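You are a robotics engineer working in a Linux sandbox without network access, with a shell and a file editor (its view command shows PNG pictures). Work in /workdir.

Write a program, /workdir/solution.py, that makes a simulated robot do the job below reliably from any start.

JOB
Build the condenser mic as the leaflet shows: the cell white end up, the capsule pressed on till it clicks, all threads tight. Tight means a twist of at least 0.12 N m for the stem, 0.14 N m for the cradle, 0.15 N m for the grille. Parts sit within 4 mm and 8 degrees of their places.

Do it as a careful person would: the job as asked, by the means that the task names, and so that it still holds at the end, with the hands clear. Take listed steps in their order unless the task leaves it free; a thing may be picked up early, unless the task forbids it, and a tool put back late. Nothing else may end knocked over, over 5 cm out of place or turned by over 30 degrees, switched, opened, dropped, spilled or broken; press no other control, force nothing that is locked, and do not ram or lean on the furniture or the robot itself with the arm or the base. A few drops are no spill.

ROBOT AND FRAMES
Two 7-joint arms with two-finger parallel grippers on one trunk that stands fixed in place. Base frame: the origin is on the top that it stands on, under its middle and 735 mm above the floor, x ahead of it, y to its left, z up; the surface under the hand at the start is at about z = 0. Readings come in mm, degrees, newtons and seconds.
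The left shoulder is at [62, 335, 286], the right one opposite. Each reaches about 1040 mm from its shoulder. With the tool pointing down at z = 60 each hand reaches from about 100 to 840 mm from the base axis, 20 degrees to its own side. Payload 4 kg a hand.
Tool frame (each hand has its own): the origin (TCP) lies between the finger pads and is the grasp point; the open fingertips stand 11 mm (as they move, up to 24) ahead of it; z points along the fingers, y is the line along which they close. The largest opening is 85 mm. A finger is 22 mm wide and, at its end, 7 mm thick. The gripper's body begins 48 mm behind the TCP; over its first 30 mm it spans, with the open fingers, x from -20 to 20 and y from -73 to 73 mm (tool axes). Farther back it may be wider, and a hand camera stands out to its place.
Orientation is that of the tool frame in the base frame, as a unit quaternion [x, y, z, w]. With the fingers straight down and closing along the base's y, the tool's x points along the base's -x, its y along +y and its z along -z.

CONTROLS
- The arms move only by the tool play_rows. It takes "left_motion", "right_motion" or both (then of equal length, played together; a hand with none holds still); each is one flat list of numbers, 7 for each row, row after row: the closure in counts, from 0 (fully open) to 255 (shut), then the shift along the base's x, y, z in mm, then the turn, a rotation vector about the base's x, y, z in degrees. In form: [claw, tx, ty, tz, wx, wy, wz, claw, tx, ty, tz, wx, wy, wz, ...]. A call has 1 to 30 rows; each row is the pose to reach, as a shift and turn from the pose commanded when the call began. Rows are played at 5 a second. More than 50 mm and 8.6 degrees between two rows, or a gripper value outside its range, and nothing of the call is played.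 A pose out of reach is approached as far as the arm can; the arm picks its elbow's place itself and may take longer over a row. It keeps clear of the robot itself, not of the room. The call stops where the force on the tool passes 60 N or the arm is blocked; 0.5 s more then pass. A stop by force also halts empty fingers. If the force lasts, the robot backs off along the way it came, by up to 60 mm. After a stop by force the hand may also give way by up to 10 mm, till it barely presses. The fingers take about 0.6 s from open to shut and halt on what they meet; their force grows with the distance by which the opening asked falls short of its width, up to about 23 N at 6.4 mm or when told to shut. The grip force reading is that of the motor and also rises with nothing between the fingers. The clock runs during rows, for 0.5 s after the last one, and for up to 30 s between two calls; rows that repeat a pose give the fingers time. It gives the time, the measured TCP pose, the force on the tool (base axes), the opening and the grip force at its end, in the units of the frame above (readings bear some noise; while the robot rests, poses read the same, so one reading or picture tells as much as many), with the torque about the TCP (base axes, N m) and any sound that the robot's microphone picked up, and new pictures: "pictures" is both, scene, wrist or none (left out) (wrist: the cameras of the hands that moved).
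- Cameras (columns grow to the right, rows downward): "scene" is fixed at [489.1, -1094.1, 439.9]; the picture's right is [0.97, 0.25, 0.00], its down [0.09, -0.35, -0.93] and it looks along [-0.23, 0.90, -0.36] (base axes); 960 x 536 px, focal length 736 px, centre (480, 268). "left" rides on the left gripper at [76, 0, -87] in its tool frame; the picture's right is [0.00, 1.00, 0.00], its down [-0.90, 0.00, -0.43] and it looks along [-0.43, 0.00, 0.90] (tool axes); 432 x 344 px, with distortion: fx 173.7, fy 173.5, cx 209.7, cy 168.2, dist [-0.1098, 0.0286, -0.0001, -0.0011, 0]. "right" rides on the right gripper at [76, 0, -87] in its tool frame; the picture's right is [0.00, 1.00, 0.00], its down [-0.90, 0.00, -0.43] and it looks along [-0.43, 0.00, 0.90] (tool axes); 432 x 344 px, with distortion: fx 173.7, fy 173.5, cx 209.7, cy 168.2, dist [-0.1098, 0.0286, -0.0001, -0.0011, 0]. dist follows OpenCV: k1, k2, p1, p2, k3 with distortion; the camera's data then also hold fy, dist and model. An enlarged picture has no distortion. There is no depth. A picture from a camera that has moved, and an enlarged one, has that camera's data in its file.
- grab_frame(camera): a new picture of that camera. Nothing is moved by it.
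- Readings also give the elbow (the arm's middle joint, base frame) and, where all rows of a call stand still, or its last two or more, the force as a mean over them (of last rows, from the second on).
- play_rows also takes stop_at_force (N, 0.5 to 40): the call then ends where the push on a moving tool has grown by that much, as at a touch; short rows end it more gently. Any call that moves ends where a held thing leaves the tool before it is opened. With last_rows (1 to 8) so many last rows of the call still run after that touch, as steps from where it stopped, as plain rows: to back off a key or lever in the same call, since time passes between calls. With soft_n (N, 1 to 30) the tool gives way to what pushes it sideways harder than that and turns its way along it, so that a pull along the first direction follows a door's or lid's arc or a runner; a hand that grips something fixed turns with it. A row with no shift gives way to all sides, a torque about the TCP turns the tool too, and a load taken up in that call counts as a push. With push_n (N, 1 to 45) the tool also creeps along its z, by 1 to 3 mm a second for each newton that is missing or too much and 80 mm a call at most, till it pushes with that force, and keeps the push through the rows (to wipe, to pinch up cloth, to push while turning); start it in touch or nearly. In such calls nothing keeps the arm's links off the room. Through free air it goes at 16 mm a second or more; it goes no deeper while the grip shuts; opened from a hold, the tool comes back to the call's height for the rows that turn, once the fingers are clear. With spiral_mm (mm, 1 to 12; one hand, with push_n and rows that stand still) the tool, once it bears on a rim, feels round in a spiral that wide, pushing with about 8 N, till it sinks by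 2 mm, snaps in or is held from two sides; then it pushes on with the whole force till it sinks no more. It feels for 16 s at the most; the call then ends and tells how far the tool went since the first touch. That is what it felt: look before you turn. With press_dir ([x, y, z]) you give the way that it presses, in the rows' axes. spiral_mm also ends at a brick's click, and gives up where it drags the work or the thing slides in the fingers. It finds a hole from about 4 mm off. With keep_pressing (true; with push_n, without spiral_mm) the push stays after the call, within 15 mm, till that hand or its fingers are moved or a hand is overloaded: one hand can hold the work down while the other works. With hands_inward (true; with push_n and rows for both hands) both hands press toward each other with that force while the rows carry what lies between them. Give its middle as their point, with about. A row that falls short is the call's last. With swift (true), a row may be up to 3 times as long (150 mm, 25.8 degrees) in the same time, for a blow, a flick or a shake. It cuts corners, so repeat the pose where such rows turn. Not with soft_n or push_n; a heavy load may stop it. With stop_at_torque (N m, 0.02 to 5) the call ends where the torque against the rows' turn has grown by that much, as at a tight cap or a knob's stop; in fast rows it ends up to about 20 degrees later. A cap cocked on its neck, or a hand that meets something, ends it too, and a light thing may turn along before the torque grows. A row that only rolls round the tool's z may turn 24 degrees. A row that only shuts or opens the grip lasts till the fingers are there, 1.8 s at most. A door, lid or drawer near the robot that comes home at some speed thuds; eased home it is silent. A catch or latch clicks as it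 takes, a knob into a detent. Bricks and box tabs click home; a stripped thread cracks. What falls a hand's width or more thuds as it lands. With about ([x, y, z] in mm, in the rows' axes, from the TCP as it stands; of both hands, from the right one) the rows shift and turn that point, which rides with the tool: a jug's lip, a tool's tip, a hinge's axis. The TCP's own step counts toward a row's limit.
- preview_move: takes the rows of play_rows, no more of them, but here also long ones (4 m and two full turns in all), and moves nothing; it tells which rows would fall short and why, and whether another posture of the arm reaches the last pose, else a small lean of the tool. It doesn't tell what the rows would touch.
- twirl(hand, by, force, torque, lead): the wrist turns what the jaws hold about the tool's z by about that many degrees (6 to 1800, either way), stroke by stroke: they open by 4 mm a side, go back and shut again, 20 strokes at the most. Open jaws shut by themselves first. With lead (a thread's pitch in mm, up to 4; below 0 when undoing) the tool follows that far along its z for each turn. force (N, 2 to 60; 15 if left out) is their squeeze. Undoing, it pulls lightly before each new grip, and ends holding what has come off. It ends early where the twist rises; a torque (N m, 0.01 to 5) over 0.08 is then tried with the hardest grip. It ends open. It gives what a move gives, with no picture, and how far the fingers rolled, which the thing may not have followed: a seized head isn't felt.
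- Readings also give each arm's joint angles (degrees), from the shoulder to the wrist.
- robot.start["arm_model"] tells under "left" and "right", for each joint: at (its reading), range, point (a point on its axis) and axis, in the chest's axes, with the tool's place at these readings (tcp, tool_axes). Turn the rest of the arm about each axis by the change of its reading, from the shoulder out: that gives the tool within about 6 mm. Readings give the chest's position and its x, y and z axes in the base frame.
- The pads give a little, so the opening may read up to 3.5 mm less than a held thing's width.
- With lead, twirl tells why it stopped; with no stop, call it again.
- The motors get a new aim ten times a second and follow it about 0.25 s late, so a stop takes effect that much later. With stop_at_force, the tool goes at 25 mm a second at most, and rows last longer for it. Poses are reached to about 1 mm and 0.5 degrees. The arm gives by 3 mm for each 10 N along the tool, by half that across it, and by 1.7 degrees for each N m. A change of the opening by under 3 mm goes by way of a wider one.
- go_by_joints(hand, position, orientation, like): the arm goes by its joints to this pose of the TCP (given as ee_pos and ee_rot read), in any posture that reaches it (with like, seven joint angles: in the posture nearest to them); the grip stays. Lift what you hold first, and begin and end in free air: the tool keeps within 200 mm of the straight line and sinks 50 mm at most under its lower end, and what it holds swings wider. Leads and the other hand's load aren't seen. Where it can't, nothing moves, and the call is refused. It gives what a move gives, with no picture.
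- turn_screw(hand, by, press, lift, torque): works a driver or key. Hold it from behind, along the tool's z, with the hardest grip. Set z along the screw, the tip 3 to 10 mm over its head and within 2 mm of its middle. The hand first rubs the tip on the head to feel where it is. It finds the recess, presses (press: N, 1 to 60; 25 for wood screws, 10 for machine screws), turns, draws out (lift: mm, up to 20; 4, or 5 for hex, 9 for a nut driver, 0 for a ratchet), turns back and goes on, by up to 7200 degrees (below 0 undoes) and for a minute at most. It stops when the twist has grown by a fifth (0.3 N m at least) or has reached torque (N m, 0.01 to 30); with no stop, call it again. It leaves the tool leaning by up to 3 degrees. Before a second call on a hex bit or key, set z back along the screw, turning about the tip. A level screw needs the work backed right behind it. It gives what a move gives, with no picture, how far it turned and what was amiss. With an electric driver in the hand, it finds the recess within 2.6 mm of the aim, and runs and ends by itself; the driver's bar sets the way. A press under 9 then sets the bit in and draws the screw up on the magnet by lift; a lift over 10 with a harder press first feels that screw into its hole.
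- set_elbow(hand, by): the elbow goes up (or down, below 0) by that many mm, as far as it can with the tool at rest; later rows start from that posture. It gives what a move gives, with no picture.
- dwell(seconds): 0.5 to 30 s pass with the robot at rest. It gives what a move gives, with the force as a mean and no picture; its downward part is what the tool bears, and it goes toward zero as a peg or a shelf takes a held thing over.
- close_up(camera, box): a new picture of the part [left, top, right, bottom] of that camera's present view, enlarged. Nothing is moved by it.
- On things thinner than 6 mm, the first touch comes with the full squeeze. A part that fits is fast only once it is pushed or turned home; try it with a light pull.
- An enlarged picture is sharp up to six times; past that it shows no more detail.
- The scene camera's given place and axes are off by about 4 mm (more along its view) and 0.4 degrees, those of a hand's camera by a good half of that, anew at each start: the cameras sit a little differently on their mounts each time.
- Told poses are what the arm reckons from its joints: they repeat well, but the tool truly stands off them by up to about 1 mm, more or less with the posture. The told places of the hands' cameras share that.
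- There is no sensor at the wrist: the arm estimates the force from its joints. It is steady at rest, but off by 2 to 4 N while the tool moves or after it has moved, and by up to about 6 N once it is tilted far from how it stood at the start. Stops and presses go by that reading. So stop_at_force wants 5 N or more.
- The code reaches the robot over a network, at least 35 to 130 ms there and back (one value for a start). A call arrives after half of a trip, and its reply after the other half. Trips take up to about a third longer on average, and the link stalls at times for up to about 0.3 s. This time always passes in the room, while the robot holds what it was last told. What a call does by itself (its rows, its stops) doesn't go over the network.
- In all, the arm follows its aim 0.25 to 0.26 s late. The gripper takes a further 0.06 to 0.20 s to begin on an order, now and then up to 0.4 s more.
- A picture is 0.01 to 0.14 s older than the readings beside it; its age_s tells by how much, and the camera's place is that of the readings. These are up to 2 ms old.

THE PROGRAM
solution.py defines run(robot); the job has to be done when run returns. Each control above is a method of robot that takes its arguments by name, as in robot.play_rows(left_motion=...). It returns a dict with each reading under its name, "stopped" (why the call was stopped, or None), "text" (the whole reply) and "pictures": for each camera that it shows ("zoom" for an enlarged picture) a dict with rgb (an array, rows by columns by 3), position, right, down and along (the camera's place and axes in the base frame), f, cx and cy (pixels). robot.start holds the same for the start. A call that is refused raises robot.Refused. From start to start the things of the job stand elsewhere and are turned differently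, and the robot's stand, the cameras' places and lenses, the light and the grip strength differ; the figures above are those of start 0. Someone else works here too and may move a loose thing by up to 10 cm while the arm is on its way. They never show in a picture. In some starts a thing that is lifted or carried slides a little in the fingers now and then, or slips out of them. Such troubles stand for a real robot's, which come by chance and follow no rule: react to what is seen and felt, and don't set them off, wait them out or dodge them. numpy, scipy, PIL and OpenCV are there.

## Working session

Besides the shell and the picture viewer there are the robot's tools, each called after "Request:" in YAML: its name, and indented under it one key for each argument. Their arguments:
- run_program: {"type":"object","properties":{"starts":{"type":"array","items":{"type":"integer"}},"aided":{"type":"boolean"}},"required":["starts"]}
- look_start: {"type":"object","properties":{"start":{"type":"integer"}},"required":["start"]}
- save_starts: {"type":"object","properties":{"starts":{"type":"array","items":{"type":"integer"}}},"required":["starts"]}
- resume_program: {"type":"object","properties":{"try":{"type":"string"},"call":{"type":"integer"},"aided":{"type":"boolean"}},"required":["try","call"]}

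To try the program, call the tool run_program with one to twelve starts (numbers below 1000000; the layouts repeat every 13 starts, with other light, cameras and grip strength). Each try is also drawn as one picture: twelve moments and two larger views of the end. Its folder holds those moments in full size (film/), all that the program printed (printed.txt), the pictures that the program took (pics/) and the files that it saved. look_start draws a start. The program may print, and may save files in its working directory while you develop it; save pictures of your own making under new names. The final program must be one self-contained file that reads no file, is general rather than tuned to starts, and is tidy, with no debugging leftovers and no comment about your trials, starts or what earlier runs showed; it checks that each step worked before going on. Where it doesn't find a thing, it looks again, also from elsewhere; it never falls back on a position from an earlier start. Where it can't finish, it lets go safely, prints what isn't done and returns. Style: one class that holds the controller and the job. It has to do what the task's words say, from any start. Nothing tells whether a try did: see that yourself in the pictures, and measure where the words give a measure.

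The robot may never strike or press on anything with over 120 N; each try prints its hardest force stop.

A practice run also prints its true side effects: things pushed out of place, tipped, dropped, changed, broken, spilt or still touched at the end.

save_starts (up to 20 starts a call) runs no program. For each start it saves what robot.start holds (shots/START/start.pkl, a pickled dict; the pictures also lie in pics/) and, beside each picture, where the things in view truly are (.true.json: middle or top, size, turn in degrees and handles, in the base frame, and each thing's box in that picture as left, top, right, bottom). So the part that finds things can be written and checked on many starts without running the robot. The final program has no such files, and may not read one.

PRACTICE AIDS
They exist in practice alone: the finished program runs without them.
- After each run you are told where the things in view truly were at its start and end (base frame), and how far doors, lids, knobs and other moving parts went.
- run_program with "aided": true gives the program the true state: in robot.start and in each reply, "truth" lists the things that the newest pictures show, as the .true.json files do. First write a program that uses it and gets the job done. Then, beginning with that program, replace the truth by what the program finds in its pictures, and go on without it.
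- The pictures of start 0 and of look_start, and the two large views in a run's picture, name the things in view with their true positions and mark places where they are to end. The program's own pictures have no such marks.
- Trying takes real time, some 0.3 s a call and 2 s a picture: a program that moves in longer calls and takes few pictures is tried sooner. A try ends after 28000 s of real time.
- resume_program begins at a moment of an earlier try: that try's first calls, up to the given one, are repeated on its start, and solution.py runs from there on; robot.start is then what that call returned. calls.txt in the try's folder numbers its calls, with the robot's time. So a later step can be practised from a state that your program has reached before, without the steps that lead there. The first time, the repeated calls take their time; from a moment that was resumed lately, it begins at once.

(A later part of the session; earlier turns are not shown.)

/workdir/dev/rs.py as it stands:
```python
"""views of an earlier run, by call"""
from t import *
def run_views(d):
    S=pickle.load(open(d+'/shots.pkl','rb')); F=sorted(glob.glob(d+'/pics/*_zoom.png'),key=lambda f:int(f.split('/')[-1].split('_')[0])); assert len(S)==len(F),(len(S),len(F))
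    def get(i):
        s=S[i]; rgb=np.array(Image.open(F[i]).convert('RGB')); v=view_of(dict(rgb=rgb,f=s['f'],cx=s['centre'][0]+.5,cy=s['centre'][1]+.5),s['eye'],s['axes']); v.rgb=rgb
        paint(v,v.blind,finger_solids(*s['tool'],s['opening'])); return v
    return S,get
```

```bash
cd /workdir/dev; export OMP_NUM_THREADS=1 OPENBLAS_NUM_THREADS=1; (timeout 500 python3 sv.py 024_start3 024_start4 024_start6 024_start11 024_start26 024_start33 024_start34 > o1.txt 2>&1 &) ; timeout 500 python3 sv.py 023_start2 023_start5 023_start12 022_start7 022_start9 021_start1 020_start10 > o2.txt 2>&1; sleep 5; cat o1.txt o2.txt
```

```text
024_start3 36s foot 1.9 0/0 s0.52 | filter 1.2 0/0 s0.60 | cradle 2.2 0/0 s0.73 | body 2.2 0/0 s0.68 | grille 1.5 14/14 s0.66 | cell 1.0 0/0 s0.77 | capsule 2.1 0/0 s0.55 | ring 1.4 0/0 s0.70 | stem 2.0 70/71 s0.51
024_start4 33s foot 0.9 0/0 s0.43 | filter 1.1 0/0 s0.55 | cradle 1.3 0/0 s0.54 | body 0.7 0/0 s0.53 | grille 1.2 0/0 s0.38 | cell 1.2 0/0 s0.52 | capsule 1.3 180/180 s0.62 | ring 1.2 0/0 s0.58 | stem 0.7 0/0 s0.35
024_start6 24s foot 0.7 0/0 s0.45 | filter 0.7 0/0 s0.61 | cradle 0.9 0/0 s0.65 | body 0.7 0/0 s0.63 | grille 0.3 0/0 s0.57 | cell 1.1 0/0 s0.64 | capsule 2.4 27/26 s0.65 | ring 1.0 0/0 s0.61 | stem 0.4 0/0 s0.40
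024_start11 23s foot 0.5 0/0 s0.48 | filter 1.2 0/0 s0.60 | cradle 1.0 0/0 s0.68 | body 1.1 0/0 s0.61 | grille 0.9 0/0 s0.64 | cell 0.4 90/90 s0.66 | capsule 2.8 0/0 s0.38 | ring 1.3 0/0 s0.70 | stem 1.3 0/0 s0.54
024_start26 29s foot 1.2 0/0 s0.45 | filter 2.5 0/0 s0.62 | cradle 1.4 0/0 s0.64 | body 0.3 0/0 s0.55 | grille 1.4 90/90 s0.61 | cell 0.9 0/0 s0.57 | capsule 1.7 0/0 s0.34 | ring 1.7 0/0 s0.61 | stem 0.7 0/0 s0.50
024_start33 31s foot 1.0 0/0 s0.46 | filter 0.9 0/0 s0.56 | cradle 1.5 0/0 s0.63 | body 1.2 0/0 s0.69 | grille 1.9 0/0 s0.48 | cell 1.7 0/0 s0.63 | capsule 2.6 0/0 s0.52 | ring 2.0 0/0 s0.56 | stem 1.6 0/0 s0.48
024_start34 30s foot 1.5 0/0 s0.45 | filter 1.5 0/0 s0.51 | cradle 0.7 0/0 s0.70 | body 0.9 0/0 s0.64 | grille 2.0 0/0 s0.49 | cell 1.1 90/90 s0.66 | capsule 2.4 0/0 s0.58 | ring 2.4 0/0 s0.57 | stem 1.7 0/0 s0.40
264.408
023_start2 29s foot 1.6 0/0 s0.43 | filter 0.9 0/0 s0.54 | cradle 1.4 0/0 s0.57 | body 0.9 0/0 s0.57 | grille 1.4 0/0 s0.49 | cell 2.8 0/0 s0.64 | capsule 1.2 0/0 s0.50 | ring 2.1 0/0 s0.58 | stem 1.6 0/0 s0.49
023_start5 29s foot 1.4 0/0 s0.46 | filter 1.6 0/0 s0.58 | cradle 1.8 19/17 s0.66 | body 1.5 0/0 s0.65 | grille 1.4 0/0 s0.67 | cell 1.2 0/0 s0.62 | capsule 0.5 0/0 s0.51 | ring 1.6 0/0 s0.59 | stem 1.2 0/0 s0.53
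023_start12 31s foot 2.0 0/0 s0.50 | filter 1.8 0/0 s0.63 | cradle 1.2 0/0 s0.70 | body 0.9 0/0 s0.66 | grille 1.7 0/0 s0.70 | cell 1.3 0/0 s0.70 | capsule 3.3 0/0 s0.48 BAD [ 3.13  1.09 -0.11] | ring 2.8 0/0 s0.62 | stem 2.8 90/91 s0.45
022_start7 27s foot 1.4 0/0 s0.48 | filter 0.4 0/0 s0.58 | cradle 1.4 0/0 s0.68 | body 1.7 0/0 s0.71 | grille 1.2 0/0 s0.52 | cell 1.0 0/0 s0.71 | capsule 0.4 0/0 s0.50 | ring 0.5 0/0 s0.60 | stem 1.2 0/0 s0.51
022_start9 29s foot 1.1 0/0 s0.48 | filter 0.9 0/0 s0.58 | cradle 1.1 0/0 s0.65 | body 0.8 0/0 s0.65 | grille 0.5 0/0 s0.50 | cell 1.3 0/0 s0.62 | capsule 1.5 0/0 s0.58 | ring 1.5 0/0 s0.63 | stem 1.4 0/0 s0.56
021_start1 27s foot 0.5 0/0 s0.45 | filter 0.2 0/0 s0.54 | cradle 1.7 0/0 s0.64 | body 1.1 0/0 s0.59 | grille 0.8 0/0 s0.51 | cell 1.5 0/0 s0.67 | capsule 1.4 0/0 s0.50 | ring 1.9 0/0 s0.56 | stem 1.1 0/0 s0.52
020_start10 32s foot 2.2 0/0 s0.50 | filter 1.5 0/0 s0.63 | cradle 1.5 0/0 s0.73 | body 2.5 0/0 s0.62 | grille 1.5 0/0 s0.57 | cell 1.4 0/0 s0.73 | capsule 1.1 0/0 s0.51 | ring 2.0 0/0 s0.64 | stem 1.6 0/0 s0.59
264.344
```

```bash
cd /workdir/dev; diff solution_025.py mic.py
```

```text
780a781,805
> def levelled(part, board):
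>     """Sets a part quite level if it lies about level on even ground, and the ring, which has no top, upright."""
>     axis = part.axes[:, 2]
>     if abs(axis[2]) < 0.11 and np.ptp(ground_height(board, balls_of(part)[:, :3])) == 0:
>         axes = turn_onto(axis, axis * (1, 1, 0)) @ part.axes
>         part.base, part.axes = resting_bases(part.name, board, middle_of(part), axes), axes
>     elif part.name == "ring" and axis[2] < 0:
>         other_way = end_for_end(part)
>         part.base, part.axes = other_way.base, other_way.axes
>     return part
> 
> 
> def hinted_places(name, views, places, is_thorough):
>     """Those of a grid of places where a part's own colours show or, to be thorough, show anywhere near."""
>     (radius, length), spacing = size_of(name), norm(places[0, 1] - places[0, 0])
>     finishes = set(skin_of(name)[3]) - {"brass", "bore"}
>     heights = np.arange(5, length + 15, 12)[:, None, None] * UP
>     hints = np.max([np.sum(seen_as(views, places + height, finishes) > 0.3, 0) for height in heights], 0)
>     if is_thorough:
>         near = ndimage.maximum_filter(ndimage.binary_opening(hints), int((length + 20) / spacing))
>         return places[::2, ::2][near[::2, ::2]]
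>     reach = int(max(radius, length / 3) / spacing) | 1
>     return places[ndimage.uniform_filter(np.float64(hints > (len(views) > 8)), reach + 2) > 0.1]
> 
> 
784,790d808
<     finishes = set(skin_of(name)[3]) - {"brass", "bore"}
<     heights = np.arange(5, length + 15, 12)[:, None, None] * UP
<     views = showing(views, places.mean((0, 1)), norm(np.ptp(places, (0, 1))) / 2 + 50)
<     hints = [seen_as(views, places + height, finishes) > 0.3 for height in heights]
<     hints = np.any([hint.sum(0) >= min(len(views), 2 if len(views) > 8 else 1) for hint in hints], 0)
<     reach = int(max(radius, length / 3) / norm(places[0, 1] - places[0, 0])) | 1
<     places = places[ndimage.uniform_filter(hints.astype(float), reach + 2) > 0.1]
812c830
<     return max(fits, key=lambda fit: fit.score, default=None)
---
>     return levelled(max(fits, key=lambda fit: fit.score), board) if fits else None
1191c1209
<     def route(self, hand, goal):
---
>     def route(self, hand, goal, is_detour):
1211c1229
<             more += self.random.random((extra, 1)) * (
---
>             more += self.random.uniform(0.6 * is_detour, 1, (extra, 1)) * (
1221c1239
<                 if last in reached or (last and not is_clear(path[-2], last)):
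---
>                 if last in reached or is_detour and path == (0, 1) or last and not is_clear(path[-2], last):
1232c1250
<         """One straight run of the joints, taken in halves where the robot refuses the whole."""
---
>         """One straight run of the joints, taken in halves where the robot refuses the whole. Tells whether it went."""
1238,1241c1256,1257
<             if not splits:
<                 raise
<             self.swing(hand, start, (start + end) / 2, None, splits - 1)
<             return self.swing(hand, (start + end) / 2, end, pose, splits - 1)
---
>             return (splits > 0 and self.swing(hand, start, (start + end) / 2, None, splits - 1)
>                     and self.swing(hand, (start + end) / 2, end, pose, splits - 1))
1246a1263
>         return True
1249,1258c1266,1278
<         """Takes the arm to a posture (and exactly to `pose`, if given) by its joints."""
<         route = self.route(hand, goal)
<         stops = [route[0]]
<         for a, b in zip(route, route[1:]):
<             track = forward(self.arms[hand], np.linspace(a, b, 9))[0]
<             off_line = track - np.linspace(track[0], track[-1], 9)
<             bulge = max(norm(off_line).max() / 100, (track[[0, -1], 2].min() - track[:, 2].min()) / 20)
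<             stops += list(np.linspace(a, b, int(np.ceil(np.sqrt(max(bulge, 1)))) + 1)[1:])
<         for start, end in zip(stops, stops[1:]):
<             self.swing(hand, start, end, pose if end is stops[-1] else None)
---
>         """Takes the arm to a posture (and exactly to `pose`, if given), by a detour if the shortest way is refused."""
>         for is_detour in (False, True, True):
>             route = self.route(hand, goal, is_detour)
>             stops = [route[0]]
>             for a, b in zip(route, route[1:]):
>                 track = forward(self.arms[hand], np.linspace(a, b, 9))[0]
>                 off_line = track - np.linspace(track[0], track[-1], 9)
>                 bulge = max(norm(off_line).max() / 100, (track[[0, -1], 2].min() - track[:, 2].min()) / 20)
>                 stops += list(np.linspace(a, b, int(np.ceil(np.sqrt(max(bulge, 1)))) + 1)[1:])
>             if all(self.swing(hand, start, end, pose if end is stops[-1] else None)
>                    for start, end in zip(stops, stops[1:])):
>                 return
>         raise Setback(f"every way for the {hand} arm was refused")
1375,1378c1395,1399
<     def survey(self):
<         """Looks over the whole table and finds everything that isn't on the foot yet."""
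<         for name in set(STEPS) - set(self.put_on):
<             self.things.pop(name, None)
---
>     def survey(self, lost=None):
>         """Looks over the whole table and finds everything that isn't on the foot yet.
> 
>         A part that doesn't show is taken to be hidden where it was last seen, unless it is the `lost` one.
>         """
1384,1389c1405,1410
<         loose = [name for name in ("filter",) + LOOSE if name not in self.put_on]
<         for view in views:
<             self.mask_known(view, without=loose)
<         for name in sorted(loose, key=lambda name: name not in HOLDERS):
<             if name in HOLDERS:
<                 self.note(refine(self.in_holder(name), views, (2, 2, 0, 0, 0, 2)))
---
>         self.things.pop(lost, None)
>         loose = [name for name in LOOSE + ("filter",) if name not in self.put_on]
>         last_seen = {name: self.things.pop(name) for name in loose if name in self.things}
>         for guess in [self.in_holder(name) for name in HOLDERS if name in loose] + list(last_seen.values()):
>             self.note(refine(guess, views, (2, 2, 0, 0, 0, 2)))
>         for is_thorough, name in itertools.product((False, True), loose):
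1391,1393c1412,1415
<                 self.search(name, views, self.on_board(0, -10, 0), (380, 250))
<             for view in views:
<                 paint(view, view.known, solids_of(self.things[name]) if name in self.things else [], 1.5)
---
>                 for view in views:
>                     self.mask_known(view, without=())
>                 self.search(name, views, self.on_board(0, -10, 0), (380, 250), is_thorough)
>         self.things = last_seen | self.things
1410c1432
<     def note(self, fit):
---
>     def note(self, fit, least_support=0.3):
1412c1434
<         if fit and fit.support > 0.3:
---
>         if fit and fit.support > least_support:
1421,1422c1443,1446
<     def search(self, name, views, middle, reach):
<         return self.note(find_part(name, views, self.board, self.places_round(middle, reach)))
---
>     def search(self, name, views, middle, reach, is_thorough):
>         """Seeks a part round a place. Tells whether it was found."""
>         views, places = showing(views, middle, norm(reach) + 50), self.places_round(middle, reach)
>         return self.note(views and find_part(name, views, self.board, hinted_places(name, views, places, is_thorough)))
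1435c1459
<         return self.note(fit)
---
>         return self.note(fit, 0.22 if name == "stem" else 0.3)  # the stem's flanks mirror the board
1450c1474
<         return self.search(name, views, last, (140, 140))
---
>         return any(self.search(name, views, last, (140, 140), is_thorough) for is_thorough in (False, True))
1556c1580
<         self.survey()
---
>         self.survey(lost=name)
1697,1698c1721,1723
<         # The flat ring leaves the pads so little to hold that their tips may graze the ground.
<         self.reach_in(hand, name, *grasp_pose(-1 if name == "ring" else 0), clear)
---
>         # The flat ring and a thin part that lies leave the pads so little to hold that they may graze the ground.
>         is_low = name == "ring" or name in ("cell", "stem") and self.tips_gap(*grasp_pose(0), GRIPS[name].width) < 4
>         self.reach_in(hand, name, *grasp_pose(-1 if is_low else 0), clear)
1988c2013
<         for attempt in range(7):
---
>         for attempt in range(10):
```

```bash
cd /workdir/dev; export OMP_NUM_THREADS=1 OPENBLAS_NUM_THREADS=1; (timeout 300 python3 fake.py 7 > o1.txt 2>&1 &); timeout 300 python3 fake.py 3 | tail -5; sleep 3; tail -5 o1.txt; sed -n 1370,1600p mic.py
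```

```text
  grille  right cost 62 tilt 23 slant 38 ('-> ', array([-160.,    5.,    9.]), array([0., 0., 1.])) t=2.9
  grille  right cost 18 tilt 0 slant 0  t=0.1
  filter  right cost 44 tilt 2 slant 90  t=0.0
The microphone is built.
  done 8 moves 53 20s
  grille  left  cost 64 tilt 15 slant 15 ('-> ', array([180., -45.,   9.]), array([0., 0., 1.])) t=2.7
  grille  left  cost 16 tilt 0 slant 0  t=0.1
  filter  right cost 27 tilt 0 slant 90  t=0.1
The microphone is built.
  done 8 moves 57 14s
    def mask_known(self, view, without):
        """Masks what is known to be in a view, but not the ring's bar and the foot: a part may lie on them."""
        view.known, on_foot = view.blind.copy(), np.zeros_like(view.blind)
        foot = solids_of(self.things["foot"])[:1] if "foot" in self.things else []
        grounds = np.array([solid.centre for solid in solids_of(self.board)[-1:] + foot])
        paint(view, view.known, [s for s in self.scenery(without) if norm(s.centre - grounds).min() > 1], margin=2)
        if "leaflet" in self.things:
            paint(view, view.known, solids_of(self.things["leaflet"]), margin=4)
        paint(view, on_foot, foot if "foot" not in without else [], margin=2)
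        view.odds[on_foot > 0] *= [finish not in ("dark", "bore") for finish in FINISHES]

    def view_from_above(self, x, y):
        """Views of the table round a place by the board, from whichever hand can stand over it."""
        yaws = np.tile([0, -20, 20, -40, 40, -70, 70], 6)
        stands = [(0, 0, 330), (0, 40, 350), (0, -40, 330), (0, 80, 400), (-50, 40, 350), (50, 40, 350)]
        positions = placed(np.repeat(stands, 7, 0) + (x, y, 0), self.board.base, self.board.axes)
        axes = self.board.axes @ fingers_down(90 + yaws)
        penalty = np.abs(yaws) + 30 * (np.arange(len(yaws)) // 7)
        hand = min(HANDS, key=lambda h: np.min(penalty + 40 * (h != self.hand)
                                               + 1000 * (self.postures_for(h, positions, axes)[1] < 0)))
        self.work_with(hand)
        self.grip(hand, OPEN)
        self.travel_to(hand, positions, axes, penalty)
        return self.colour_in(hand, self.look_around(hand), without=STEPS)

    def survey(self, lost=None):
        """Looks over the whole table and finds everything that isn't on the foot yet.

        A part that doesn't show is taken to be hidden where it was last seen, unless it is the `lost` one.
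        """
        along = (190, 0, -190) if self.hand != "left" else (-190, 0, 190)
        y = next(self.vantages)
        views = [view for x in along for view in self.view_from_above(x, y)]
        if "foot" not in self.things:
            self.find_fixtures(views)
        self.things.pop(lost, None)
        loose = [name for name in LOOSE + ("filter",) if name not in self.put_on]
        last_seen = {name: self.things.pop(name) for name in loose if name in self.things}
        for guess in [self.in_holder(name) for name in HOLDERS if name in loose] + list(last_seen.values()):
            self.note(refine(guess, views, (2, 2, 0, 0, 0, 2)))
        for is_thorough, name in itertools.product((False, True), loose):
            if name not in self.things:
                for view in views:
                    self.mask_known(view, without=())
                self.search(name, views, self.on_board(0, -10, 0), (380, 250), is_thorough)
        self.things = last_seen | self.things

    def find_fixtures(self, views):
        """Finds the board, the leaflet, the foot and whatever else is big."""
        board = find_board(views)
        leaflet = board and find_leaflet(views, board)
        if not leaflet or board.support < 0.4:
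            raise Setback("the board and the leaflet were not found")
        self.board, self.things["leaflet"] = board, leaflet
        if not self.note(find_foot(views, board, self.places_round(board.base, (280, 130)), board.axes)):
            raise Setback("the foot was not found")
        board.foot = self.things["foot"]
        for view in views:
            self.mask_known(view, without=())
            paint(view, view.known, solids_of(board.foot) + solids_of(self.in_holder("filter")), 2)
        self.heaps = find_heaps(views, board)

    def note(self, fit, least_support=0.3):
        """Takes a fitted pose for true if the pictures bear it out."""
        if fit and fit.support > least_support:
            self.things[fit.name] = fit
            return True
        return False

    def places_round(self, middle, reach):
        """A grid on the table, within some reach of a point along and across the board."""
        return placed(grid(*(np.arange(-r, r + 1, 4) for r in reach)), middle * (1, 1, 0), self.board.axes)

    def search(self, name, views, middle, reach, is_thorough):
        """Seeks a part round a place. Tells whether it was found."""
        views, places = showing(views, middle, norm(reach) + 50), self.places_round(middle, reach)
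        return self.note(views and find_part(name, views, self.board, hinted_places(name, views, places, is_thorough)))

    def refit(self, hand, name):
        """Looks closely at where a loose part should be. Tells whether it is there."""
        thing = self.things[name]
        if name == "filter":
            view = self.look(hand, thing.base - 25 * thing.axes[:, 1], 75)
            return self.note(refine(thing, [view], (2, 2, 0.5, 0.5, 0.5, 2)))
        view = self.look(hand, middle_of(thing), norm(size_of(name) * (1, 0.5)) + 8)
        fit = fit_at_rest(thing, [view], self.board)
        for shift in (0, -7, 7) if abs(thing.axes[2, 2]) < 0.7 else ():
            other = fit_at_rest(end_for_end(thing, shift), [view], self.board)
            fit = other if other.support > 1.25 * fit.support else fit
        return self.note(fit, 0.22 if name == "stem" else 0.3)  # the stem's flanks mirror the board

    def confirm(self, hand, name):
        """Makes sure that a loose part is still about where it was, and else seeks it nearby."""
        last = self.things[name]
        is_seen = self.refit(hand, name)
        if self.things[name].axes[:, 2] @ last.axes[:, 2] < 0:
            raise Setback(f"the {name} lies the other way round")
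        if not is_seen or norm(middle_of(self.things[name]) - middle_of(last)) > 8:
            del self.things[name]
            self.seek_nearby(hand, name, middle_of(last))
            raise Setback(f"the {name} was not where it had been")

    def seek_nearby(self, hand, name, last):
        views = self.colour_in(hand, self.look_around(hand), without=[name])
        return any(self.search(name, views, last, (140, 140), is_thorough) for is_thorough in (False, True))

    def refit_load(self, hand):
        """Measures how a part sits in the fingers. Tells whether that could be seen."""
        self.check_grip(hand, self.load[hand].name)
        held, (position, axes) = self.carried(hand), self.pose(hand)
        if held.name == "filter":
            views = [self.look(hand, held.base, 48), self.look(hand, end_of(held)[0], 25)]
            fit = fit_filter_in_hand(held, views, position, axes)
        else:
            views = [self.look(hand, middle_of(held), norm(size_of(held.name) * (1, 0.5)) + 12)]
            fit = fit_in_hand(held, views, position, axes)
        if fit.support > 0.25:
            is_reversed = held.name == "cell" and not is_white_end_up(fit, views[0])
            self.load[hand] = into_frame(end_for_end(fit) if is_reversed else fit, position, axes)
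        return fit.support > 0.25

    def slant_of_load(self, hand):
        """How far the held part's axis is off the line of the fingers."""
        return angle_between(end_of(self.load[hand])[1], -UP)

    def tips_on_load(self, hand):
        """How high the fingertips stand on the held part."""
        return self.load[hand].base[2] - tip_reach(GRIPS[self.load[hand].name].width)

    def sits_well(self, hand):
        """Whether a part can be put on as it is held: about straight, and with the fingertips out of the way."""
        name = self.load[hand].name
        lowest = {"cell": 17, "capsule": -4, "ring": -7}.get(name, 0)
        return name == "filter" or self.slant_of_load(hand) < 20 and self.tips_on_load(hand) > lowest

    def check_load(self, hand):
        if not self.refit_load(hand) or not self.sits_well(hand):
            raise Setback(f"the {self.load[hand].name} sits amiss in the fingers")

    def move_mic(self, by):
        for part in ["foot"] + self.put_on:
            self.things[part].base = self.things[part].base + by

    def seek_mic(self, hand):
        """Looks from higher up for where the foot stands now."""
        stack, foot = ["foot"] + self.put_on, self.things["foot"]
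        self.shift(hand, 90 * UP)
        views = self.colour_in(hand, self.look_around(hand), without=stack)
        fit = find_foot(views, self.board, self.places_round(foot.base, (140, 140)), foot.axes)
        if fit and fit.support > 0.3:
            self.move_mic(fit.base - foot.base)
            foot.axes = fit.axes

    def check_mount(self, hand, name, socket=False):
        """Measures where the foot or a part on it stands, and moves the whole mic's place with it."""
        thing, stack = self.things[name], ["foot"] + self.put_on
        before = [self.things[part] for part in stack[stack.index(name) + 1:]]
        shape = thing
        if name == "body" and stack[-1] == "ring":
            shape, before = thing_at("head", thing.base, thing.axes), []
        before += [self.carried(hand)] if self.load[hand] else []
        if name == "foot":
            views = [self.look(hand, thing.base + 15 * UP, 70, before),
                     self.look(hand, thing.base + 30 * UP + socket * thing.axes @ SOCKET, 30, before)]
        else:
            views = [self.look(hand, thing.base + (size_of(shape.name)[1] - 15) * UP, size_of(name)[0] + 18, before)]
        starts = [thing_at(shape.name, shape.base + by, shape.axes) for by in (0, *2.5 * ring_of(5))]
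        fit = max((refine(start, views, (3, 3, 0.1, 0, 0, 3 * (name == "foot"))) for start in starts),
                  key=lambda each: each.support)
        if socket:
            rim = thing_at("socket", fit.base, fit.axes)
            fit.base = refine(rim, views[1:], (1, 1, 0, 0, 0, 0), (0.7, 0.4, 0.2)).base
        if fit.support < 0.25:
            self.seek_mic(hand)
            raise Setback(f"the {name} is not where it should be")
        self.move_mic(fit.base - thing.base)
        thing.axes = fit.axes
        self.unseen.discard(name)

    def is_in_place(self, hand, name):
        """Whether a part is seen to stand in its place."""
        seat = self.things[name]
        if name == "filter":
            view = self.look(hand, seat.base, 50, [self.things[part] for part in self.put_on if part != name])
            fit = refine(seat, [view], (0.3, 0.3, 1, 3, 3, 2), (5, 3, 2, 1.2, 0.7, 0.4, 0.2), end_of(seat)[0])
            points, _, _, sure, _ = edge_clues(view, fit, 0.4)
            shaft = sure[points[:, 2] < seat.base[2] - 40]
            fit.support = min(fit.support, shaft.sum() / (len(shaft) + 1))
        else:
            view = self.look(hand, seat.base + (size_of(name)[1] - 5) * UP, size_of(name)[0] + 20)
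            fit = refine(seat, [view], (0.5, 0.5, 4, 0, 0, 0))
        return fit.support > 0.25 and norm(fit.base - seat.base) < (8 if name == "filter" else 4)

    def look_from(self, hand, sides):
        """Rolls the hand till its camera is on one of some sides, given as turns from the foot's x, the best first."""
        axes = self.things["foot"].axes @ fingers_down(sides)
        self.travel_to(hand, self.aim[hand][0], axes, 20 * np.arange(len(sides)))

    def inspect(self, hand, name):
        """Checks from above a part that was put on, if need be from two sides, and else seeks it on the table."""
        if name == "filter":
            self.look_from(hand, (90, 70, 110, -90))
        if self.is_in_place(hand, name):
            return
        camera = self.pose(hand)[1][:, 0] @ self.things["foot"].axes
        self.look_from(hand, np.degrees(np.arctan2(camera[1], camera[0])) + np.array([45, -45]))
        if self.is_in_place(hand, name):
            return
        seat = self.things[name]
        self.put_on.remove(name)
        self.survey(lost=name)
        if name in self.things:
            self.turned[name] = 0.0
            raise Setback(f"the {name} did not stay on")
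        self.things[name] = seat
        self.put_on.append(name)
        self.unseen.add(name)

    # -----------------------------------------------------------------------------------------
    # Choosing grasps and places
    # -----------------------------------------------------------------------------------------
    def seat_of(self, name, height):
        """A part in its place on the foot, with its lower end at a height over the foot's underside."""
        foot = self.things["foot"]
        if name == "filter":
            axes = foot.axes @ turn((90, 0, 0))
            return thing_at(name, foot.base + foot.axes @ SOCKET + height * UP - axes @ FILTER_TIP, axes)
        base = self.things[STEPS[name].on].base
        return thing_at(name, (*base[:2], foot.base[2] + height), np.eye(3))

    def grasp_hardship(self, hand, thing, grasps, without=()):
```

```bash
cd /workdir; cp dev/mic.py solution.py; cp dev/mic.py dev/solution_027.py; rm -rf dev/src_027; cp -r dev/src dev/src_027; python3 -c "import ast;ast.parse(open('solution.py').read());print('ok')"; df -h /workdir | tail -1; free -m
```

```text
ok
/dev/vda        252G  3.9G   78G   5% /
               total        used        free      shared  buff/cache   available
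Mem:            3984         360        3460          13         405        3623
Swap:              0           0           0
```

Request:
run_program:
  starts: [52,55,56,57,58,59,60,61,62,63,64]

```text
start 52: the program ran to its end; ended at 780 s after 577 calls; force stops 0; side effects: none; picture: runs/027_start52/film.png
truly, at the start (base frame, mm): microphone body middle [171.0, -301.0, 41.0], turned -145.0 degrees; trim ring middle [477.0, -435.0, 19.0], turned -135.0 degrees; pop filter middle [523.0, -353.0, 104.0], turned -45.0 degrees; stem middle [165.0, -37.0, 34.0], turned 38.0 degrees; cradle middle [223.0, -66.0, 27.0], turned -161.0 degrees; capsule middle [607.0, -434.0, 10.0], turned 37.0 degrees; grille middle [610.0, -322.0, 22.0], turned -50.0 degrees; microphone leaflet middle [467.0, -55.0, 133.0], turned -45.0 degrees; microphone foot middle [336.0, -230.0, 29.0], turned -45.0 degrees; microphone board middle [336.0, -230.0, 18.0], turned -45.0 degrees
truly, at the end (base frame, mm): microphone body middle [336.0, -231.0, 119.0], turned -55.0 degrees; trim ring middle [336.0, -231.0, 150.0], turned -89.0 degrees; pop filter middle [301.0, -264.0, 119.0], turned -46.0 degrees; stem middle [336.0, -230.0, 52.0], turned -177.0 degrees; cradle middle [336.0, -230.0, 85.0], turned -42.0 degrees; capsule middle [336.0, -231.0, 169.0], turned 97.0 degrees; grille middle [336.0, -231.0, 177.0], turned 165.0 degrees
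Setback: the grille was not where it had been.
The microphone is built.

start 55: the program ran to its end; ended at 967 s after 694 calls; force stops 0; side effects: none; picture: runs/027_start55/film.png
truly, at the start (base frame, mm): microphone body middle [216.0, -9.0, 50.0], turned -123.0 degrees; microphone cell middle [423.0, -288.0, 34.0], turned 15.0 degrees; trim ring middle [477.0, -435.0, 19.0], turned -135.0 degrees; pop filter middle [523.0, -353.0, 104.0], turned -45.0 degrees; stem middle [456.0, -177.0, 18.0], turned -137.0 degrees; cradle middle [139.0, -41.0, 27.0], turned -100.0 degrees; capsule middle [559.0, -479.0, 10.0], turned 44.0 degrees; grille middle [176.0, -226.0, 29.0], turned 178.0 degrees; microphone leaflet middle [521.0, -86.0, 133.0], turned -45.0 degrees; orange band t-shirt middle [754.0, -407.0, 36.0], its own corners (two of the hem, then the upper outer ends) [[811.0, -352.0, 2.0], [767.0, -410.0, 2.0], [656.0, -376.0, 1.0], [852.0, -428.0, 1.0]], the middle of its top edge [687.0, -457.0, 5.0], 19% lying open; microphone foot middle [336.0, -230.0, 29.0], turned -45.0 degrees; microphone board middle [336.0, -230.0, 18.0], turned -45.0 degrees
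truly, at the end (base frame, mm): microphone body middle [335.0, -229.0, 119.0], turned -135.0 degrees; microphone cell middle [336.0, -229.0, 143.0], turned 21.0 degrees; trim ring middle [335.0, -228.0, 150.0], turned -60.0 degrees; pop filter middle [301.0, -264.0, 119.0], turned -45.0 degrees; stem middle [336.0, -229.0, 52.0], turned 83.0 degrees; cradle middle [336.0, -229.0, 85.0], turned 19.0 degrees; capsule middle [335.0, -229.0, 169.0], turned 95.0 degrees; grille middle [335.0, -229.0, 177.0], turned 148.0 degrees
Setback: the body was not where it had been.
Setback: the ring sits amiss in the fingers.
Setback: the ring sits amiss in the fingers.
Setback: the grille was not where it had been.
Setback: the grille was not where it had been.
The microphone is built.

start 56: the program ran to its end; ended at 938 s after 626 calls; force stops 0; side effects: none; picture: runs/027_start56/film.png
truly, at the start (base frame, mm): microphone body middle [138.0, -47.0, 50.0], turned 3.0 degrees; microphone cell middle [161.0, -342.0, 25.0], turned 101.0 degrees; trim ring middle [442.0, -470.0, 19.0], turned -135.0 degrees; pop filter middle [488.0, -389.0, 104.0], turned -45.0 degrees; stem middle [149.0, -284.0, 25.0], turned 100.0 degrees; cradle middle [165.0, -168.0, 27.0], turned -129.0 degrees; capsule middle [569.0, -342.0, 10.0], turned 75.0 degrees; grille middle [185.0, -409.0, 25.0], turned -154.0 degrees; microphone leaflet middle [469.0, -78.0, 133.0], turned -45.0 degrees; orange band t-shirt middle [719.0, -443.0, 36.0], its own corners (two of the hem, then the upper outer ends) [[776.0, -387.0, 2.0], [732.0, -446.0, 2.0], [621.0, -411.0, 1.0], [817.0, -463.0, 1.0]], the middle of its top edge [652.0, -492.0, 5.0], 19% lying open; microphone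 foot middle [301.0, -265.0, 29.0], turned -45.0 degrees; microphone board middle [301.0, -265.0, 18.0], turned -45.0 degrees
truly, at the end (base frame, mm): microphone body middle [299.0, -266.0, 119.0], turned 77.0 degrees; trim ring middle [299.0, -266.0, 150.0], turned -120.0 degrees; pop filter middle [264.0, -300.0, 119.0], turned -46.0 degrees; stem middle [299.0, -265.0, 52.0], turned -170.0 degrees; cradle middle [299.0, -265.0, 85.0], turned 95.0 degrees; capsule middle [299.0, -266.0, 169.0], turned -43.0 degrees; grille middle [299.0, -266.0, 177.0], turned -154.0 degrees
Setback: the capsule was not where it had been.
The microphone is built.

start 57: the program ran to its end; ended at 717 s after 518 calls; force stops 0; side effects: none; picture: runs/027_start57/film.png
truly, at the start (base frame, mm): microphone body middle [216.0, -49.0, 50.0], turned 26.0 degrees; microphone cell middle [288.0, -363.0, 25.0], turned -40.0 degrees; trim ring middle [477.0, -435.0, 19.0], turned -135.0 degrees; pop filter middle [523.0, -353.0, 104.0], turned -45.0 degrees; stem middle [360.0, -308.0, 34.0], turned -18.0 degrees; cradle middle [178.0, -212.0, 25.0], turned -74.0 degrees; capsule middle [172.0, -321.0, 10.0], turned 32.0 degrees; grille middle [456.0, -258.0, 34.0], turned -137.0 degrees; microphone leaflet middle [530.0, -91.0, 133.0], turned -43.0 degrees; microphone foot middle [336.0, -230.0, 29.0], turned -45.0 degrees; microphone board middle [336.0, -230.0, 18.0], turned -45.0 degrees; teal band t-shirt middle [165.0, 196.0, 36.0], its own corners (two of the hem, then the upper outer ends) [[108.0, 140.0, 2.0], [152.0, 198.0, 2.0], [263.0, 164.0, 1.0], [67.0, 216.0, 1.0]], the middle of its top edge [232.0, 245.0, 5.0], 19% lying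 open
truly, at the end (base frame, mm): microphone body middle [337.0, -229.0, 119.0], turned -15.0 degrees; microphone cell middle [337.0, -230.0, 143.0], turned 23.0 degrees; trim ring middle [338.0, -229.0, 150.0], turned -85.0 degrees; pop filter middle [303.0, -263.0, 119.0], turned -46.0 degrees; stem middle [336.0, -230.0, 52.0], turned -170.0 degrees; cradle middle [336.0, -230.0, 85.0], turned 16.0 degrees; capsule middle [337.0, -229.0, 169.0], turned 66.0 degrees; grille middle [337.0, -229.0, 177.0], turned 100.0 degrees
The microphone is built.

start 58: the program ran to its end; ended at 792 s after 572 calls; force stops 0; side effects: none; picture: runs/027_start58/film.png
truly, at the start (base frame, mm): microphone body middle [89.0, -195.0, 41.0], turned 155.0 degrees; microphone cell middle [351.0, -443.0, 34.0], turned 95.0 degrees; trim ring middle [230.0, -445.0, 19.0], turned -180.0 degrees; pop filter middle [320.0, -420.0, 104.0], turned -90.0 degrees; stem middle [80.0, -98.0, 25.0], turned -144.0 degrees; cradle middle [219.0, -44.0, 27.0], turned -46.0 degrees; capsule middle [173.0, -344.0, 14.0], turned 36.0 degrees; grille middle [158.0, -276.0, 25.0], turned -122.0 degrees; microphone leaflet middle [515.0, -157.0, 133.0], turned -92.0 degrees; orange band t-shirt middle [445.0, -622.0, 36.0], its own corners (two of the hem, then the upper outer ends) [[524.0, -622.0, 2.0], [452.0, -633.0, 2.0], [398.0, -529.0, 1.0], [500.0, -705.0, 1.0]], the middle of its top edge [363.0, -609.0, 5.0], 19% lying open; teal band t-shirt middle [455.0, 222.0, 36.0], its own corners (two of the hem, then the upper outer ends) [[376.0, 222.0, 2.0], [448.0, 233.0, 2.0], [502.0, 129.0, 1.0], [400.0, 305.0, 1.0]], the middle of its top edge [537.0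, 209.0, 5.0], 19% lying open; microphone foot middle [275.0, -200.0, 29.0], turned -90.0 degrees; microphone board middle [275.0, -200.0, 18.0], turned -90.0 degrees
truly, at the end (base frame, mm): microphone body middle [274.0, -202.0, 119.0], turned 156.0 degrees; microphone cell middle [275.0, -202.0, 143.0], turned -173.0 degrees; trim ring middle [275.0, -202.0, 150.0], turned -150.0 degrees; pop filter middle [224.0, -201.0, 119.0], turned -91.0 degrees; stem middle [275.0, -202.0, 52.0], turned 7.0 degrees; cradle middle [275.0, -202.0, 85.0], turned 53.0 degrees; grille middle [274.0, -202.0, 177.0], turned -80.0 degrees
The microphone is built.

start 59: the program ran to its end; ended at 748 s after 540 calls; force stops 0; side effects: none; picture: runs/027_start59/film.png
truly, at the start (base frame, mm): microphone body middle [268.0, 221.0, 50.0], turned -105.0 degrees; microphone cell middle [227.0, -78.0, 34.0], turned 117.0 degrees; trim ring middle [180.0, -195.0, 19.0], turned 180.0 degrees; pop filter middle [270.0, -170.0, 104.0], turned -90.0 degrees; stem middle [191.0, 230.0, 34.0], turned 136.0 degrees; cradle middle [90.0, 208.0, 18.0], turned 49.0 degrees; capsule middle [143.0, -55.0, 19.0], turned -13.0 degrees; grille middle [83.0, -45.0, 25.0], turned -7.0 degrees; teal band t-shirt middle [405.0, 472.0, 36.0], its own corners (two of the hem, then the upper outer ends) [[326.0, 472.0, 2.0], [398.0, 483.0, 2.0], [452.0, 379.0, 1.0], [350.0, 555.0, 1.0]], the middle of its top edge [487.0, 459.0, 5.0], 19% lying open; microphone leaflet middle [475.0, 45.0, 133.0], turned -86.0 degrees; microphone foot middle [225.0, 50.0, 29.0], turned -90.0 degrees; microphone board middle [225.0, 50.0, 18.0], turned -90.0 degrees; orange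 band t-shirt middle [395.0, -372.0, 36.0], its own corners (two of the hem, then the upper outer ends) [[474.0, -373.0, 2.0], [402.0, -383.0, 2.0], [348.0, -280.0, 1.0], [450.0, -455.0, 1.0]], the middle of its top edge [313.0, -359.0, 5.0], 19% lying open
truly, at the end (base frame, mm): microphone body middle [226.0, 51.0, 119.0], turned -87.0 degrees; trim ring middle [226.0, 51.0, 150.0], turned -165.0 degrees; pop filter middle [175.0, 51.0, 119.0], turned -90.0 degrees; cradle middle [226.0, 50.0, 85.0], turned -108.0 degrees; grille middle [226.0, 51.0, 177.0], turned -40.0 degrees
Setback: every way for the right arm was refused.
The microphone is built.

start 60: the program ran to its end; ended at 901 s after 659 calls; force stops 0; side effects: none; picture: runs/027_start60/film.png
truly, at the start (base frame, mm): microphone body middle [228.0, -20.0, 50.0], turned 106.0 degrees; microphone cell middle [203.0, -266.0, 7.0], turned 135.0 degrees; trim ring middle [477.0, -435.0, 19.0], turned -135.0 degrees; pop filter middle [523.0, -353.0, 104.0], turned -45.0 degrees; stem middle [194.0, -349.0, 25.0], turned 39.0 degrees; cradle middle [149.0, -251.0, 18.0], turned 130.0 degrees; capsule middle [511.0, -401.0, 19.0], turned 128.0 degrees; grille middle [293.0, -416.0, 25.0], turned -163.0 degrees; microphone leaflet middle [530.0, -113.0, 133.0], turned -41.0 degrees; microphone foot middle [336.0, -230.0, 29.0], turned -45.0 degrees; microphone board middle [336.0, -230.0, 18.0], turned -45.0 degrees; teal band t-shirt middle [165.0, 196.0, 36.0], its own corners (two of the hem, then the upper outer ends) [[108.0, 140.0, 2.0], [152.0, 198.0, 2.0], [263.0, 164.0, 1.0], [67.0, 216.0, 1.0]], the middle of its top edge [232.0, 245.0, 5.0], 19%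 lying open; orange band t-shirt middle [754.0, -407.0, 36.0], its own corners (two of the hem, then the upper outer ends) [[811.0, -352.0, 2.0], [767.0, -410.0, 2.0], [656.0, -376.0, 1.0], [852.0, -428.0, 1.0]], the middle of its top edge [687.0, -457.0, 5.0], 19% lying open
truly, at the end (base frame, mm): microphone body middle [336.0, -229.0, 119.0], turned 57.0 degrees; microphone cell middle [336.0, -229.0, 143.0], turned 150.0 degrees; trim ring middle [335.0, -229.0, 150.0], turned -105.0 degrees; pop filter middle [300.0, -263.0, 119.0], turned -46.0 degrees; stem middle [335.0, -229.0, 52.0], turned 131.0 degrees; cradle middle [335.0, -229.0, 85.0], turned -171.0 degrees; capsule middle [336.0, -229.0, 169.0], turned -21.0 degrees; grille middle [336.0, -229.0, 177.0], turned 13.0 degrees
Setback: the stem is not between the fingers.
The microphone is built.

start 61: the program ran to its end; ended at 28 s after 39 calls; force stops 0; side effects: none; picture: runs/027_start61/film.png
truly, at the start (base frame, mm): microphone body middle [315.0, -105.0, 50.0], turned 55.0 degrees; microphone cell middle [465.0, -572.0, 25.0], turned 124.0 degrees; trim ring middle [477.0, -435.0, 19.0], turned -135.0 degrees; pop filter middle [523.0, -353.0, 104.0], turned -45.0 degrees; stem middle [441.0, -314.0, 34.0], turned 24.0 degrees; cradle middle [143.0, -61.0, 27.0], turned 29.0 degrees; capsule middle [240.0, -128.0, 19.0], turned 162.0 degrees; grille middle [236.0, -317.0, 25.0], turned -139.0 degrees; microphone leaflet middle [520.0, -97.0, 133.0], turned -46.0 degrees; orange band t-shirt middle [754.0, -407.0, 36.0], its own corners (two of the hem, then the upper outer ends) [[811.0, -352.0, 2.0], [767.0, -410.0, 2.0], [656.0, -376.0, 1.0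], [852.0, -428.0, 1.0]], the middle of its top edge [687.0, -457.0, 5.0], 19% lying open; microphone foot middle [336.0, -230.0, 29.0], turned -45.0 degrees; microphone board middle [336.0, -230.0, 18.0], turned -45.0 degrees
truly, at the end (base frame, mm): microphone body middle [315.0, -105.0, 50.0], turned 55.0 degrees; microphone cell middle [465.0, -572.0, 25.0], turned 124.0 degrees; trim ring middle [477.0, -435.0, 19.0], turned -135.0 degrees; pop filter middle [523.0, -353.0, 104.0], turned -45.0 degrees; stem middle [441.0, -314.0, 34.0], turned 24.0 degrees; cradle middle [143.0, -61.0, 27.0], turned 29.0 degrees; capsule middle [240.0, -128.0, 19.0], turned 162.0 degrees; grille middle [236.0, -317.0, 25.0], turned -139.0 degrees
Setback: the left camera doesn't see its fingers well.
Setback: the left camera doesn't see its fingers well.
Setback: the left camera doesn't see its fingers well.
Setback: the left camera doesn't see its fingers well.
Setback: the left camera doesn't see its fingers well.
Setback: the left camera doesn't see its fingers well.
Setback: the left camera doesn't see its fingers well.
Setback: the left camera doesn't see its fingers well.
Setback: the left camera doesn't see its fingers well.
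Setback: the left camera doesn't see its fingers well.
Setback: the left arm was stopped on its way.
Setback: the left arm was stopped on its way.
Setback: the left arm was stopped on its way.
Setback: the left arm was stopped on its way.
Not done: stem, cradle, body, cell, capsule, ring, grille, filter.

start 62: the program ran to its end; ended at 724 s after 536 calls; force stops 0; side effects: none; picture: runs/027_start62/film.png
truly, at the start (base frame, mm): microphone body middle [153.0, -87.0, 50.0], turned 173.0 degrees; microphone cell middle [441.0, -351.0, 34.0], turned 13.0 degrees; trim ring middle [477.0, -435.0, 19.0], turned -135.0 degrees; pop filter middle [523.0, -353.0, 104.0], turned -45.0 degrees; stem middle [445.0, -271.0, 34.0], turned 51.0 degrees; cradle middle [255.0, -377.0, 18.0], turned -17.0 degrees; capsule middle [190.0, -264.0, 10.0], turned -62.0 degrees; grille middle [385.0, -392.0, 34.0], turned -176.0 degrees; microphone leaflet middle [504.0, -53.0, 133.0], turned -37.0 degrees; microphone foot middle [336.0, -230.0, 29.0], turned -45.0 degrees; microphone board middle [336.0, -230.0, 18.0], turned -45.0 degrees; teal band t-shirt middle [165.0, 196.0, 36.0], its own corners (two of the hem, then the upper outer ends) [[108.0, 140.0, 2.0], [152.0, 198.0, 2.0], [263.0, 164.0, 1.0], [67.0, 216.0, 1.0]], the middle of its top edge [232.0, 245.0, 5.0], 19% lying open
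truly, at the end (base frame, mm): microphone body middle [338.0, -231.0, 119.0], turned 171.0 degrees; microphone cell middle [338.0, -231.0, 143.0], turned 58.0 degrees; trim ring middle [338.0, -231.0, 150.0], turned -76.0 degrees; pop filter middle [301.0, -265.0, 119.0], turned -45.0 degrees; stem middle [337.0, -231.0, 52.0], turned 96.0 degrees; cradle middle [337.0, -231.0, 85.0], turned 147.0 degrees; capsule middle [338.0, -231.0, 169.0], turned -63.0 degrees; grille middle [338.0, -231.0, 177.0], turned 14.0 degrees
Setback: the body was not where it had been.
The microphone is built.

start 63: the program ran to its end; ended at 908 s after 641 calls; force stops 0; side effects: none; picture: runs/027_start63/film.png
truly, at the start (base frame, mm): microphone body middle [153.0, -152.0, 50.0], turned 78.0 degrees; microphone cell middle [358.0, -154.0, 7.0], turned -45.0 degrees; trim ring middle [442.0, -470.0, 19.0], turned -135.0 degrees; pop filter middle [488.0, -389.0, 104.0], turned -45.0 degrees; stem middle [306.0, -455.0, 25.0], turned -79.0 degrees; cradle middle [155.0, -402.0, 18.0], turned -22.0 degrees; capsule middle [525.0, -380.0, 19.0], turned -50.0 degrees; grille middle [253.0, -395.0, 25.0], turned -38.0 degrees; microphone leaflet middle [509.0, -121.0, 133.0], turned -46.0 degrees; orange band t-shirt middle [719.0, -443.0, 36.0], its own corners (two of the hem, then the upper outer ends) [[776.0, -387.0, 2.0], [732.0, -446.0, 2.0], [621.0, -411.0, 1.0], [817.0, -463.0, 1.0]], the middle of its top edge [652.0, -492.0, 5.0], 19% lying open; microphone foot middle [301.0, -265.0, 29.0], turned -45.0 degrees; microphone board middle [301.0, -265.0, 18.0], turned -45.0 degrees
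truly, at the end (base frame, mm): microphone body middle [302.0, -265.0, 119.0], turned 140.0 degrees; microphone cell middle [303.0, -265.0, 143.0], turned 107.0 degrees; trim ring middle [303.0, -266.0, 150.0], turned -120.0 degrees; pop filter middle [266.0, -297.0, 119.0], turned -49.0 degrees; stem middle [303.0, -265.0, 52.0], turned 97.0 degrees; cradle middle [303.0, -265.0, 85.0], turned -131.0 degrees; capsule middle [302.0, -265.0, 169.0], turned 87.0 degrees; grille middle [302.0, -265.0, 177.0], turned 124.0 degrees
The microphone is built.

start 64: the program ran to its end; ended at 834 s after 570 calls; force stops 0; side effects: none; picture: runs/027_start64/film.png
truly, at the start (base frame, mm): microphone body middle [188.0, -317.0, 41.0], turned 146.0 degrees; microphone cell middle [288.0, -306.0, 34.0], turned 97.0 degrees; trim ring middle [477.0, -435.0, 19.0], turned -135.0 degrees; pop filter middle [523.0, -354.0, 104.0], turned -45.0 degrees; stem middle [556.0, -281.0, 10.0], turned -45.0 degrees; cradle middle [168.0, -48.0, 27.0], turned 14.0 degrees; capsule middle [621.0, -338.0, 10.0], turned 159.0 degrees; grille middle [421.0, -306.0, 34.0], turned 177.0 degrees; microphone leaflet middle [501.0, -32.0, 133.0], turned -52.0 degrees; microphone foot middle [336.0, -230.0, 29.0], turned -45.0 degrees; microphone board middle [336.0, -230.0, 18.0], turned -45.0 degrees
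truly, at the end (base frame, mm): microphone body middle [336.0, -230.0, 119.0], turned 163.0 degrees; microphone cell middle [336.0, -230.0, 143.0], turned 113.0 degrees; trim ring middle [336.0, -230.0, 150.0], turned -84.0 degrees; pop filter middle [302.0, -264.0, 119.0], turned -46.0 degrees; stem middle [337.0, -230.0, 52.0], turned -114.0 degrees; cradle middle [337.0, -230.0, 85.0], turned -121.0 degrees; capsule middle [336.0, -230.0, 169.0], turned 177.0 degrees; grille middle [336.0, -230.0, 177.0], turned 7.0 degrees
Setback: the cradle was not where it had been.
The microphone is built.
```

```bash
cd /workdir; ls runs/027_start61 runs/027_start61/pics | head -60; cat runs/027_start61/calls.txt | cut -c1-260; grep -n "see its fingers" -B45 -A25 dev/mic.py
```

```text
runs/027_start61:
calls.txt
film
film.png
pics
printed.txt
solution.py

runs/027_start61/pics:
000_left.json
000_left.png
000_right.json
000_right.png
000_scene.json
000_scene.png
002_zoom.json
002_zoom.png
003_zoom.json
003_zoom.png
007_zoom.json
007_zoom.png
008_zoom.json
008_zoom.png
011_zoom.json
011_zoom.png
012_zoom.json
012_zoom.png
014_zoom.json
014_zoom.png
015_zoom.json
015_zoom.png
017_zoom.json
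017_zoom.png
018_zoom.json
018_zoom.png
020_zoom.json
020_zoom.png
021_zoom.json
021_zoom.png
023_zoom.json
023_zoom.png
024_zoom.json
024_zoom.png
027_zoom.json
027_zoom.png
028_zoom.json
028_zoom.png
030_zoom.json
030_zoom.png
031_zoom.json
031_zoom.png
033_zoom.json
033_zoom.png
034_zoom.json
034_zoom.png
1 0.8 s play_rows
2 0.9 s close_up
3 1.1 s close_up
4 2.0 s play_rows
5 3.4 s play_rows
6 4.2 s play_rows
7 4.3 s close_up
8 4.4 s close_up
9 5.3 s play_rows
10 5.4 s close_up
11 5.5 s close_up
12 6.4 s play_rows
13 6.5 s close_up
14 6.7 s close_up
15 7.6 s play_rows
16 7.7 s close_up
17 7.8 s close_up
18 8.7 s play_rows
19 8.8 s close_up
20 8.9 s close_up
21 9.9 s play_rows
22 10.0 s close_up
23 10.1 s close_up
24 11.0 s play_rows
25 11.1 s close_up
26 11.2 s close_up
27 12.1 s play_rows
28 12.2 s close_up
29 12.4 s close_up
30 13.3 s play_rows
31 13.4 s close_up
32 13.5 s close_up
33 16.2 s go_by_joints
34 18.9 s go_by_joints
35 21.7 s go_by_joints
36 23.4 s go_by_joints
37 25.2 s go_by_joints
38 26.8 s go_by_joints
39 28.4 s go_by_joints
1305-            self.travel(other, self.parking_posture(other))
1306-
1307-    # -----------------------------------------------------------------------------------------
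1308-    # Looking
1309-    # -----------------------------------------------------------------------------------------
1310-    def pixel_of(self, hand, point):
1311-        """Where a point shows in the hand camera's own, distorted picture."""
1312-        lens, camera = self.robot.start["pictures"][hand], out_of_frame(self.cameras[hand], *self.pose(hand))
1313-        local = (point - camera.base) @ camera.axes
1314-        slope = local[:2] / max(local[2], 1)
1315-        bend = min(slope @ slope, 3)
1316-        return (lens["cx"], lens["cy"]) + lens["f"] * slope * (1 + lens["dist"][0] * bend + lens["dist"][1] * bend ** 2)
1317-
1318-    def snap(self, hand, pixel, zoom, masked=True):
1319-        """An enlarged view from a hand's camera."""
1320-        half = PICTURE / 2 / zoom
1321-        middle = np.clip(pixel, half, PICTURE - half)
1322-        frame = [int(round(side)) for side in (*(middle - half), *(middle + half))]
1323-        picture = self.call("close_up", camera=hand, box=frame)["pictures"]["zoom"]
1324-        camera = out_of_frame(self.cameras[hand], *self.pose(hand))
1325-        view = view_of(picture, camera.base, camera.axes)
1326-        if masked:
1327-            paint(view, view.blind, finger_solids(*self.pose(hand), self.opening(hand)))
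1328-        return view
1329-
1330-    def look(self, hand, point, reach, behind=()):
1331-        """A view of all within `reach` of a point, blind where the things `behind` may hide it."""
1332-        far = norm(point - out_of_frame(self.cameras[hand], *self.pose(hand)).base)
1333-        view = self.snap(hand, self.pixel_of(hand, point), np.clip(0.9 * far / reach, 1.3, 6))
1334-        paint(view, view.blind, [solid for thing in behind for solid in solids_of(thing)], margin=1.5)
1335-        return view
1336-
1337-    def look_around(self, hand):
1338-        """Views of all that the camera sees past the fingers."""
1339-        return [self.snap(hand, (u, v), 3) for v in (55, 160) for u in (72, 210, 348)]
1340-
1341-    def calibrate(self, hand):
1342-        """Finds how the camera sits on its mount from where it sees the open fingers."""
1343-        self.grip(hand, OPEN)
1344-        position, axes = self.pose(hand)
1345-        views = [self.snap(hand, self.pixel_of(hand, position + side * axes[:, 1]), 5, masked=False)
1346-                 for side in (-45, 45)]
1347-        fingers = refine(thing_at("fingers", position, axes), views, (3, 3, 3, 0.25, 0.25, 0.25),
1348-                         blurs=(4, 3, 2, 1.2, 0.7, 0.4, 0.2, 0.1, 0.1), pivot=views[0].eye)
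1349-        if fingers.support < 0.5:
1350:            raise Setback(f"the {hand} camera doesn't see its fingers well")
1351-        self.cameras[hand] = into_frame(thing_at("camera", views[0].eye, views[0].axes), fingers.base, fingers.axes)
1352-
1353-    def glimpse_board(self):
1354-        """Finds the board roughly, from where the cameras are."""
1355-        picture = self.call("grab_frame", camera="scene")["pictures"]["scene"]
1356-        scene = view_of(picture, np.array(picture["position"]),
1357-                        np.array([picture["right"], picture["down"], picture["along"]]).T)
1358-        views = [scene] + [self.snap(hand, PICTURE / 2, 1.02) for hand in HANDS]
1359-        return find_board([add_colours(view, wood_tones([view])) for view in views])
1360-
1361-    def colour_in(self, hand, views, without):
1362-        """Readies views for a search: adds their colours and masks what is known to be there."""
1363-        if hand not in self.wood:
1364-            self.wood[hand] = wood_tones(views + [self.snap(hand, PICTURE / 2, 1.02)])
1365-        for view in views:
1366-            add_colours(view, self.wood[hand])
1367-            self.mask_known(view, without)
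1368-        return views
1369-
1370-    def mask_known(self, view, without):
1371-        """Masks what is known to be in a view, but not the ring's bar and the foot: a part may lie on them."""
1372-        view.known, on_foot = view.blind.copy(), np.zeros_like(view.blind)
1373-        foot = solids_of(self.things["foot"])[:1] if "foot" in self.things else []
1374-        grounds = np.array([solid.centre for solid in solids_of(self.board)[-1:] + foot])
1375-        paint(view, view.known, [s for s in self.scenery(without) if norm(s.centre - grounds).min() > 1], margin=2)
```

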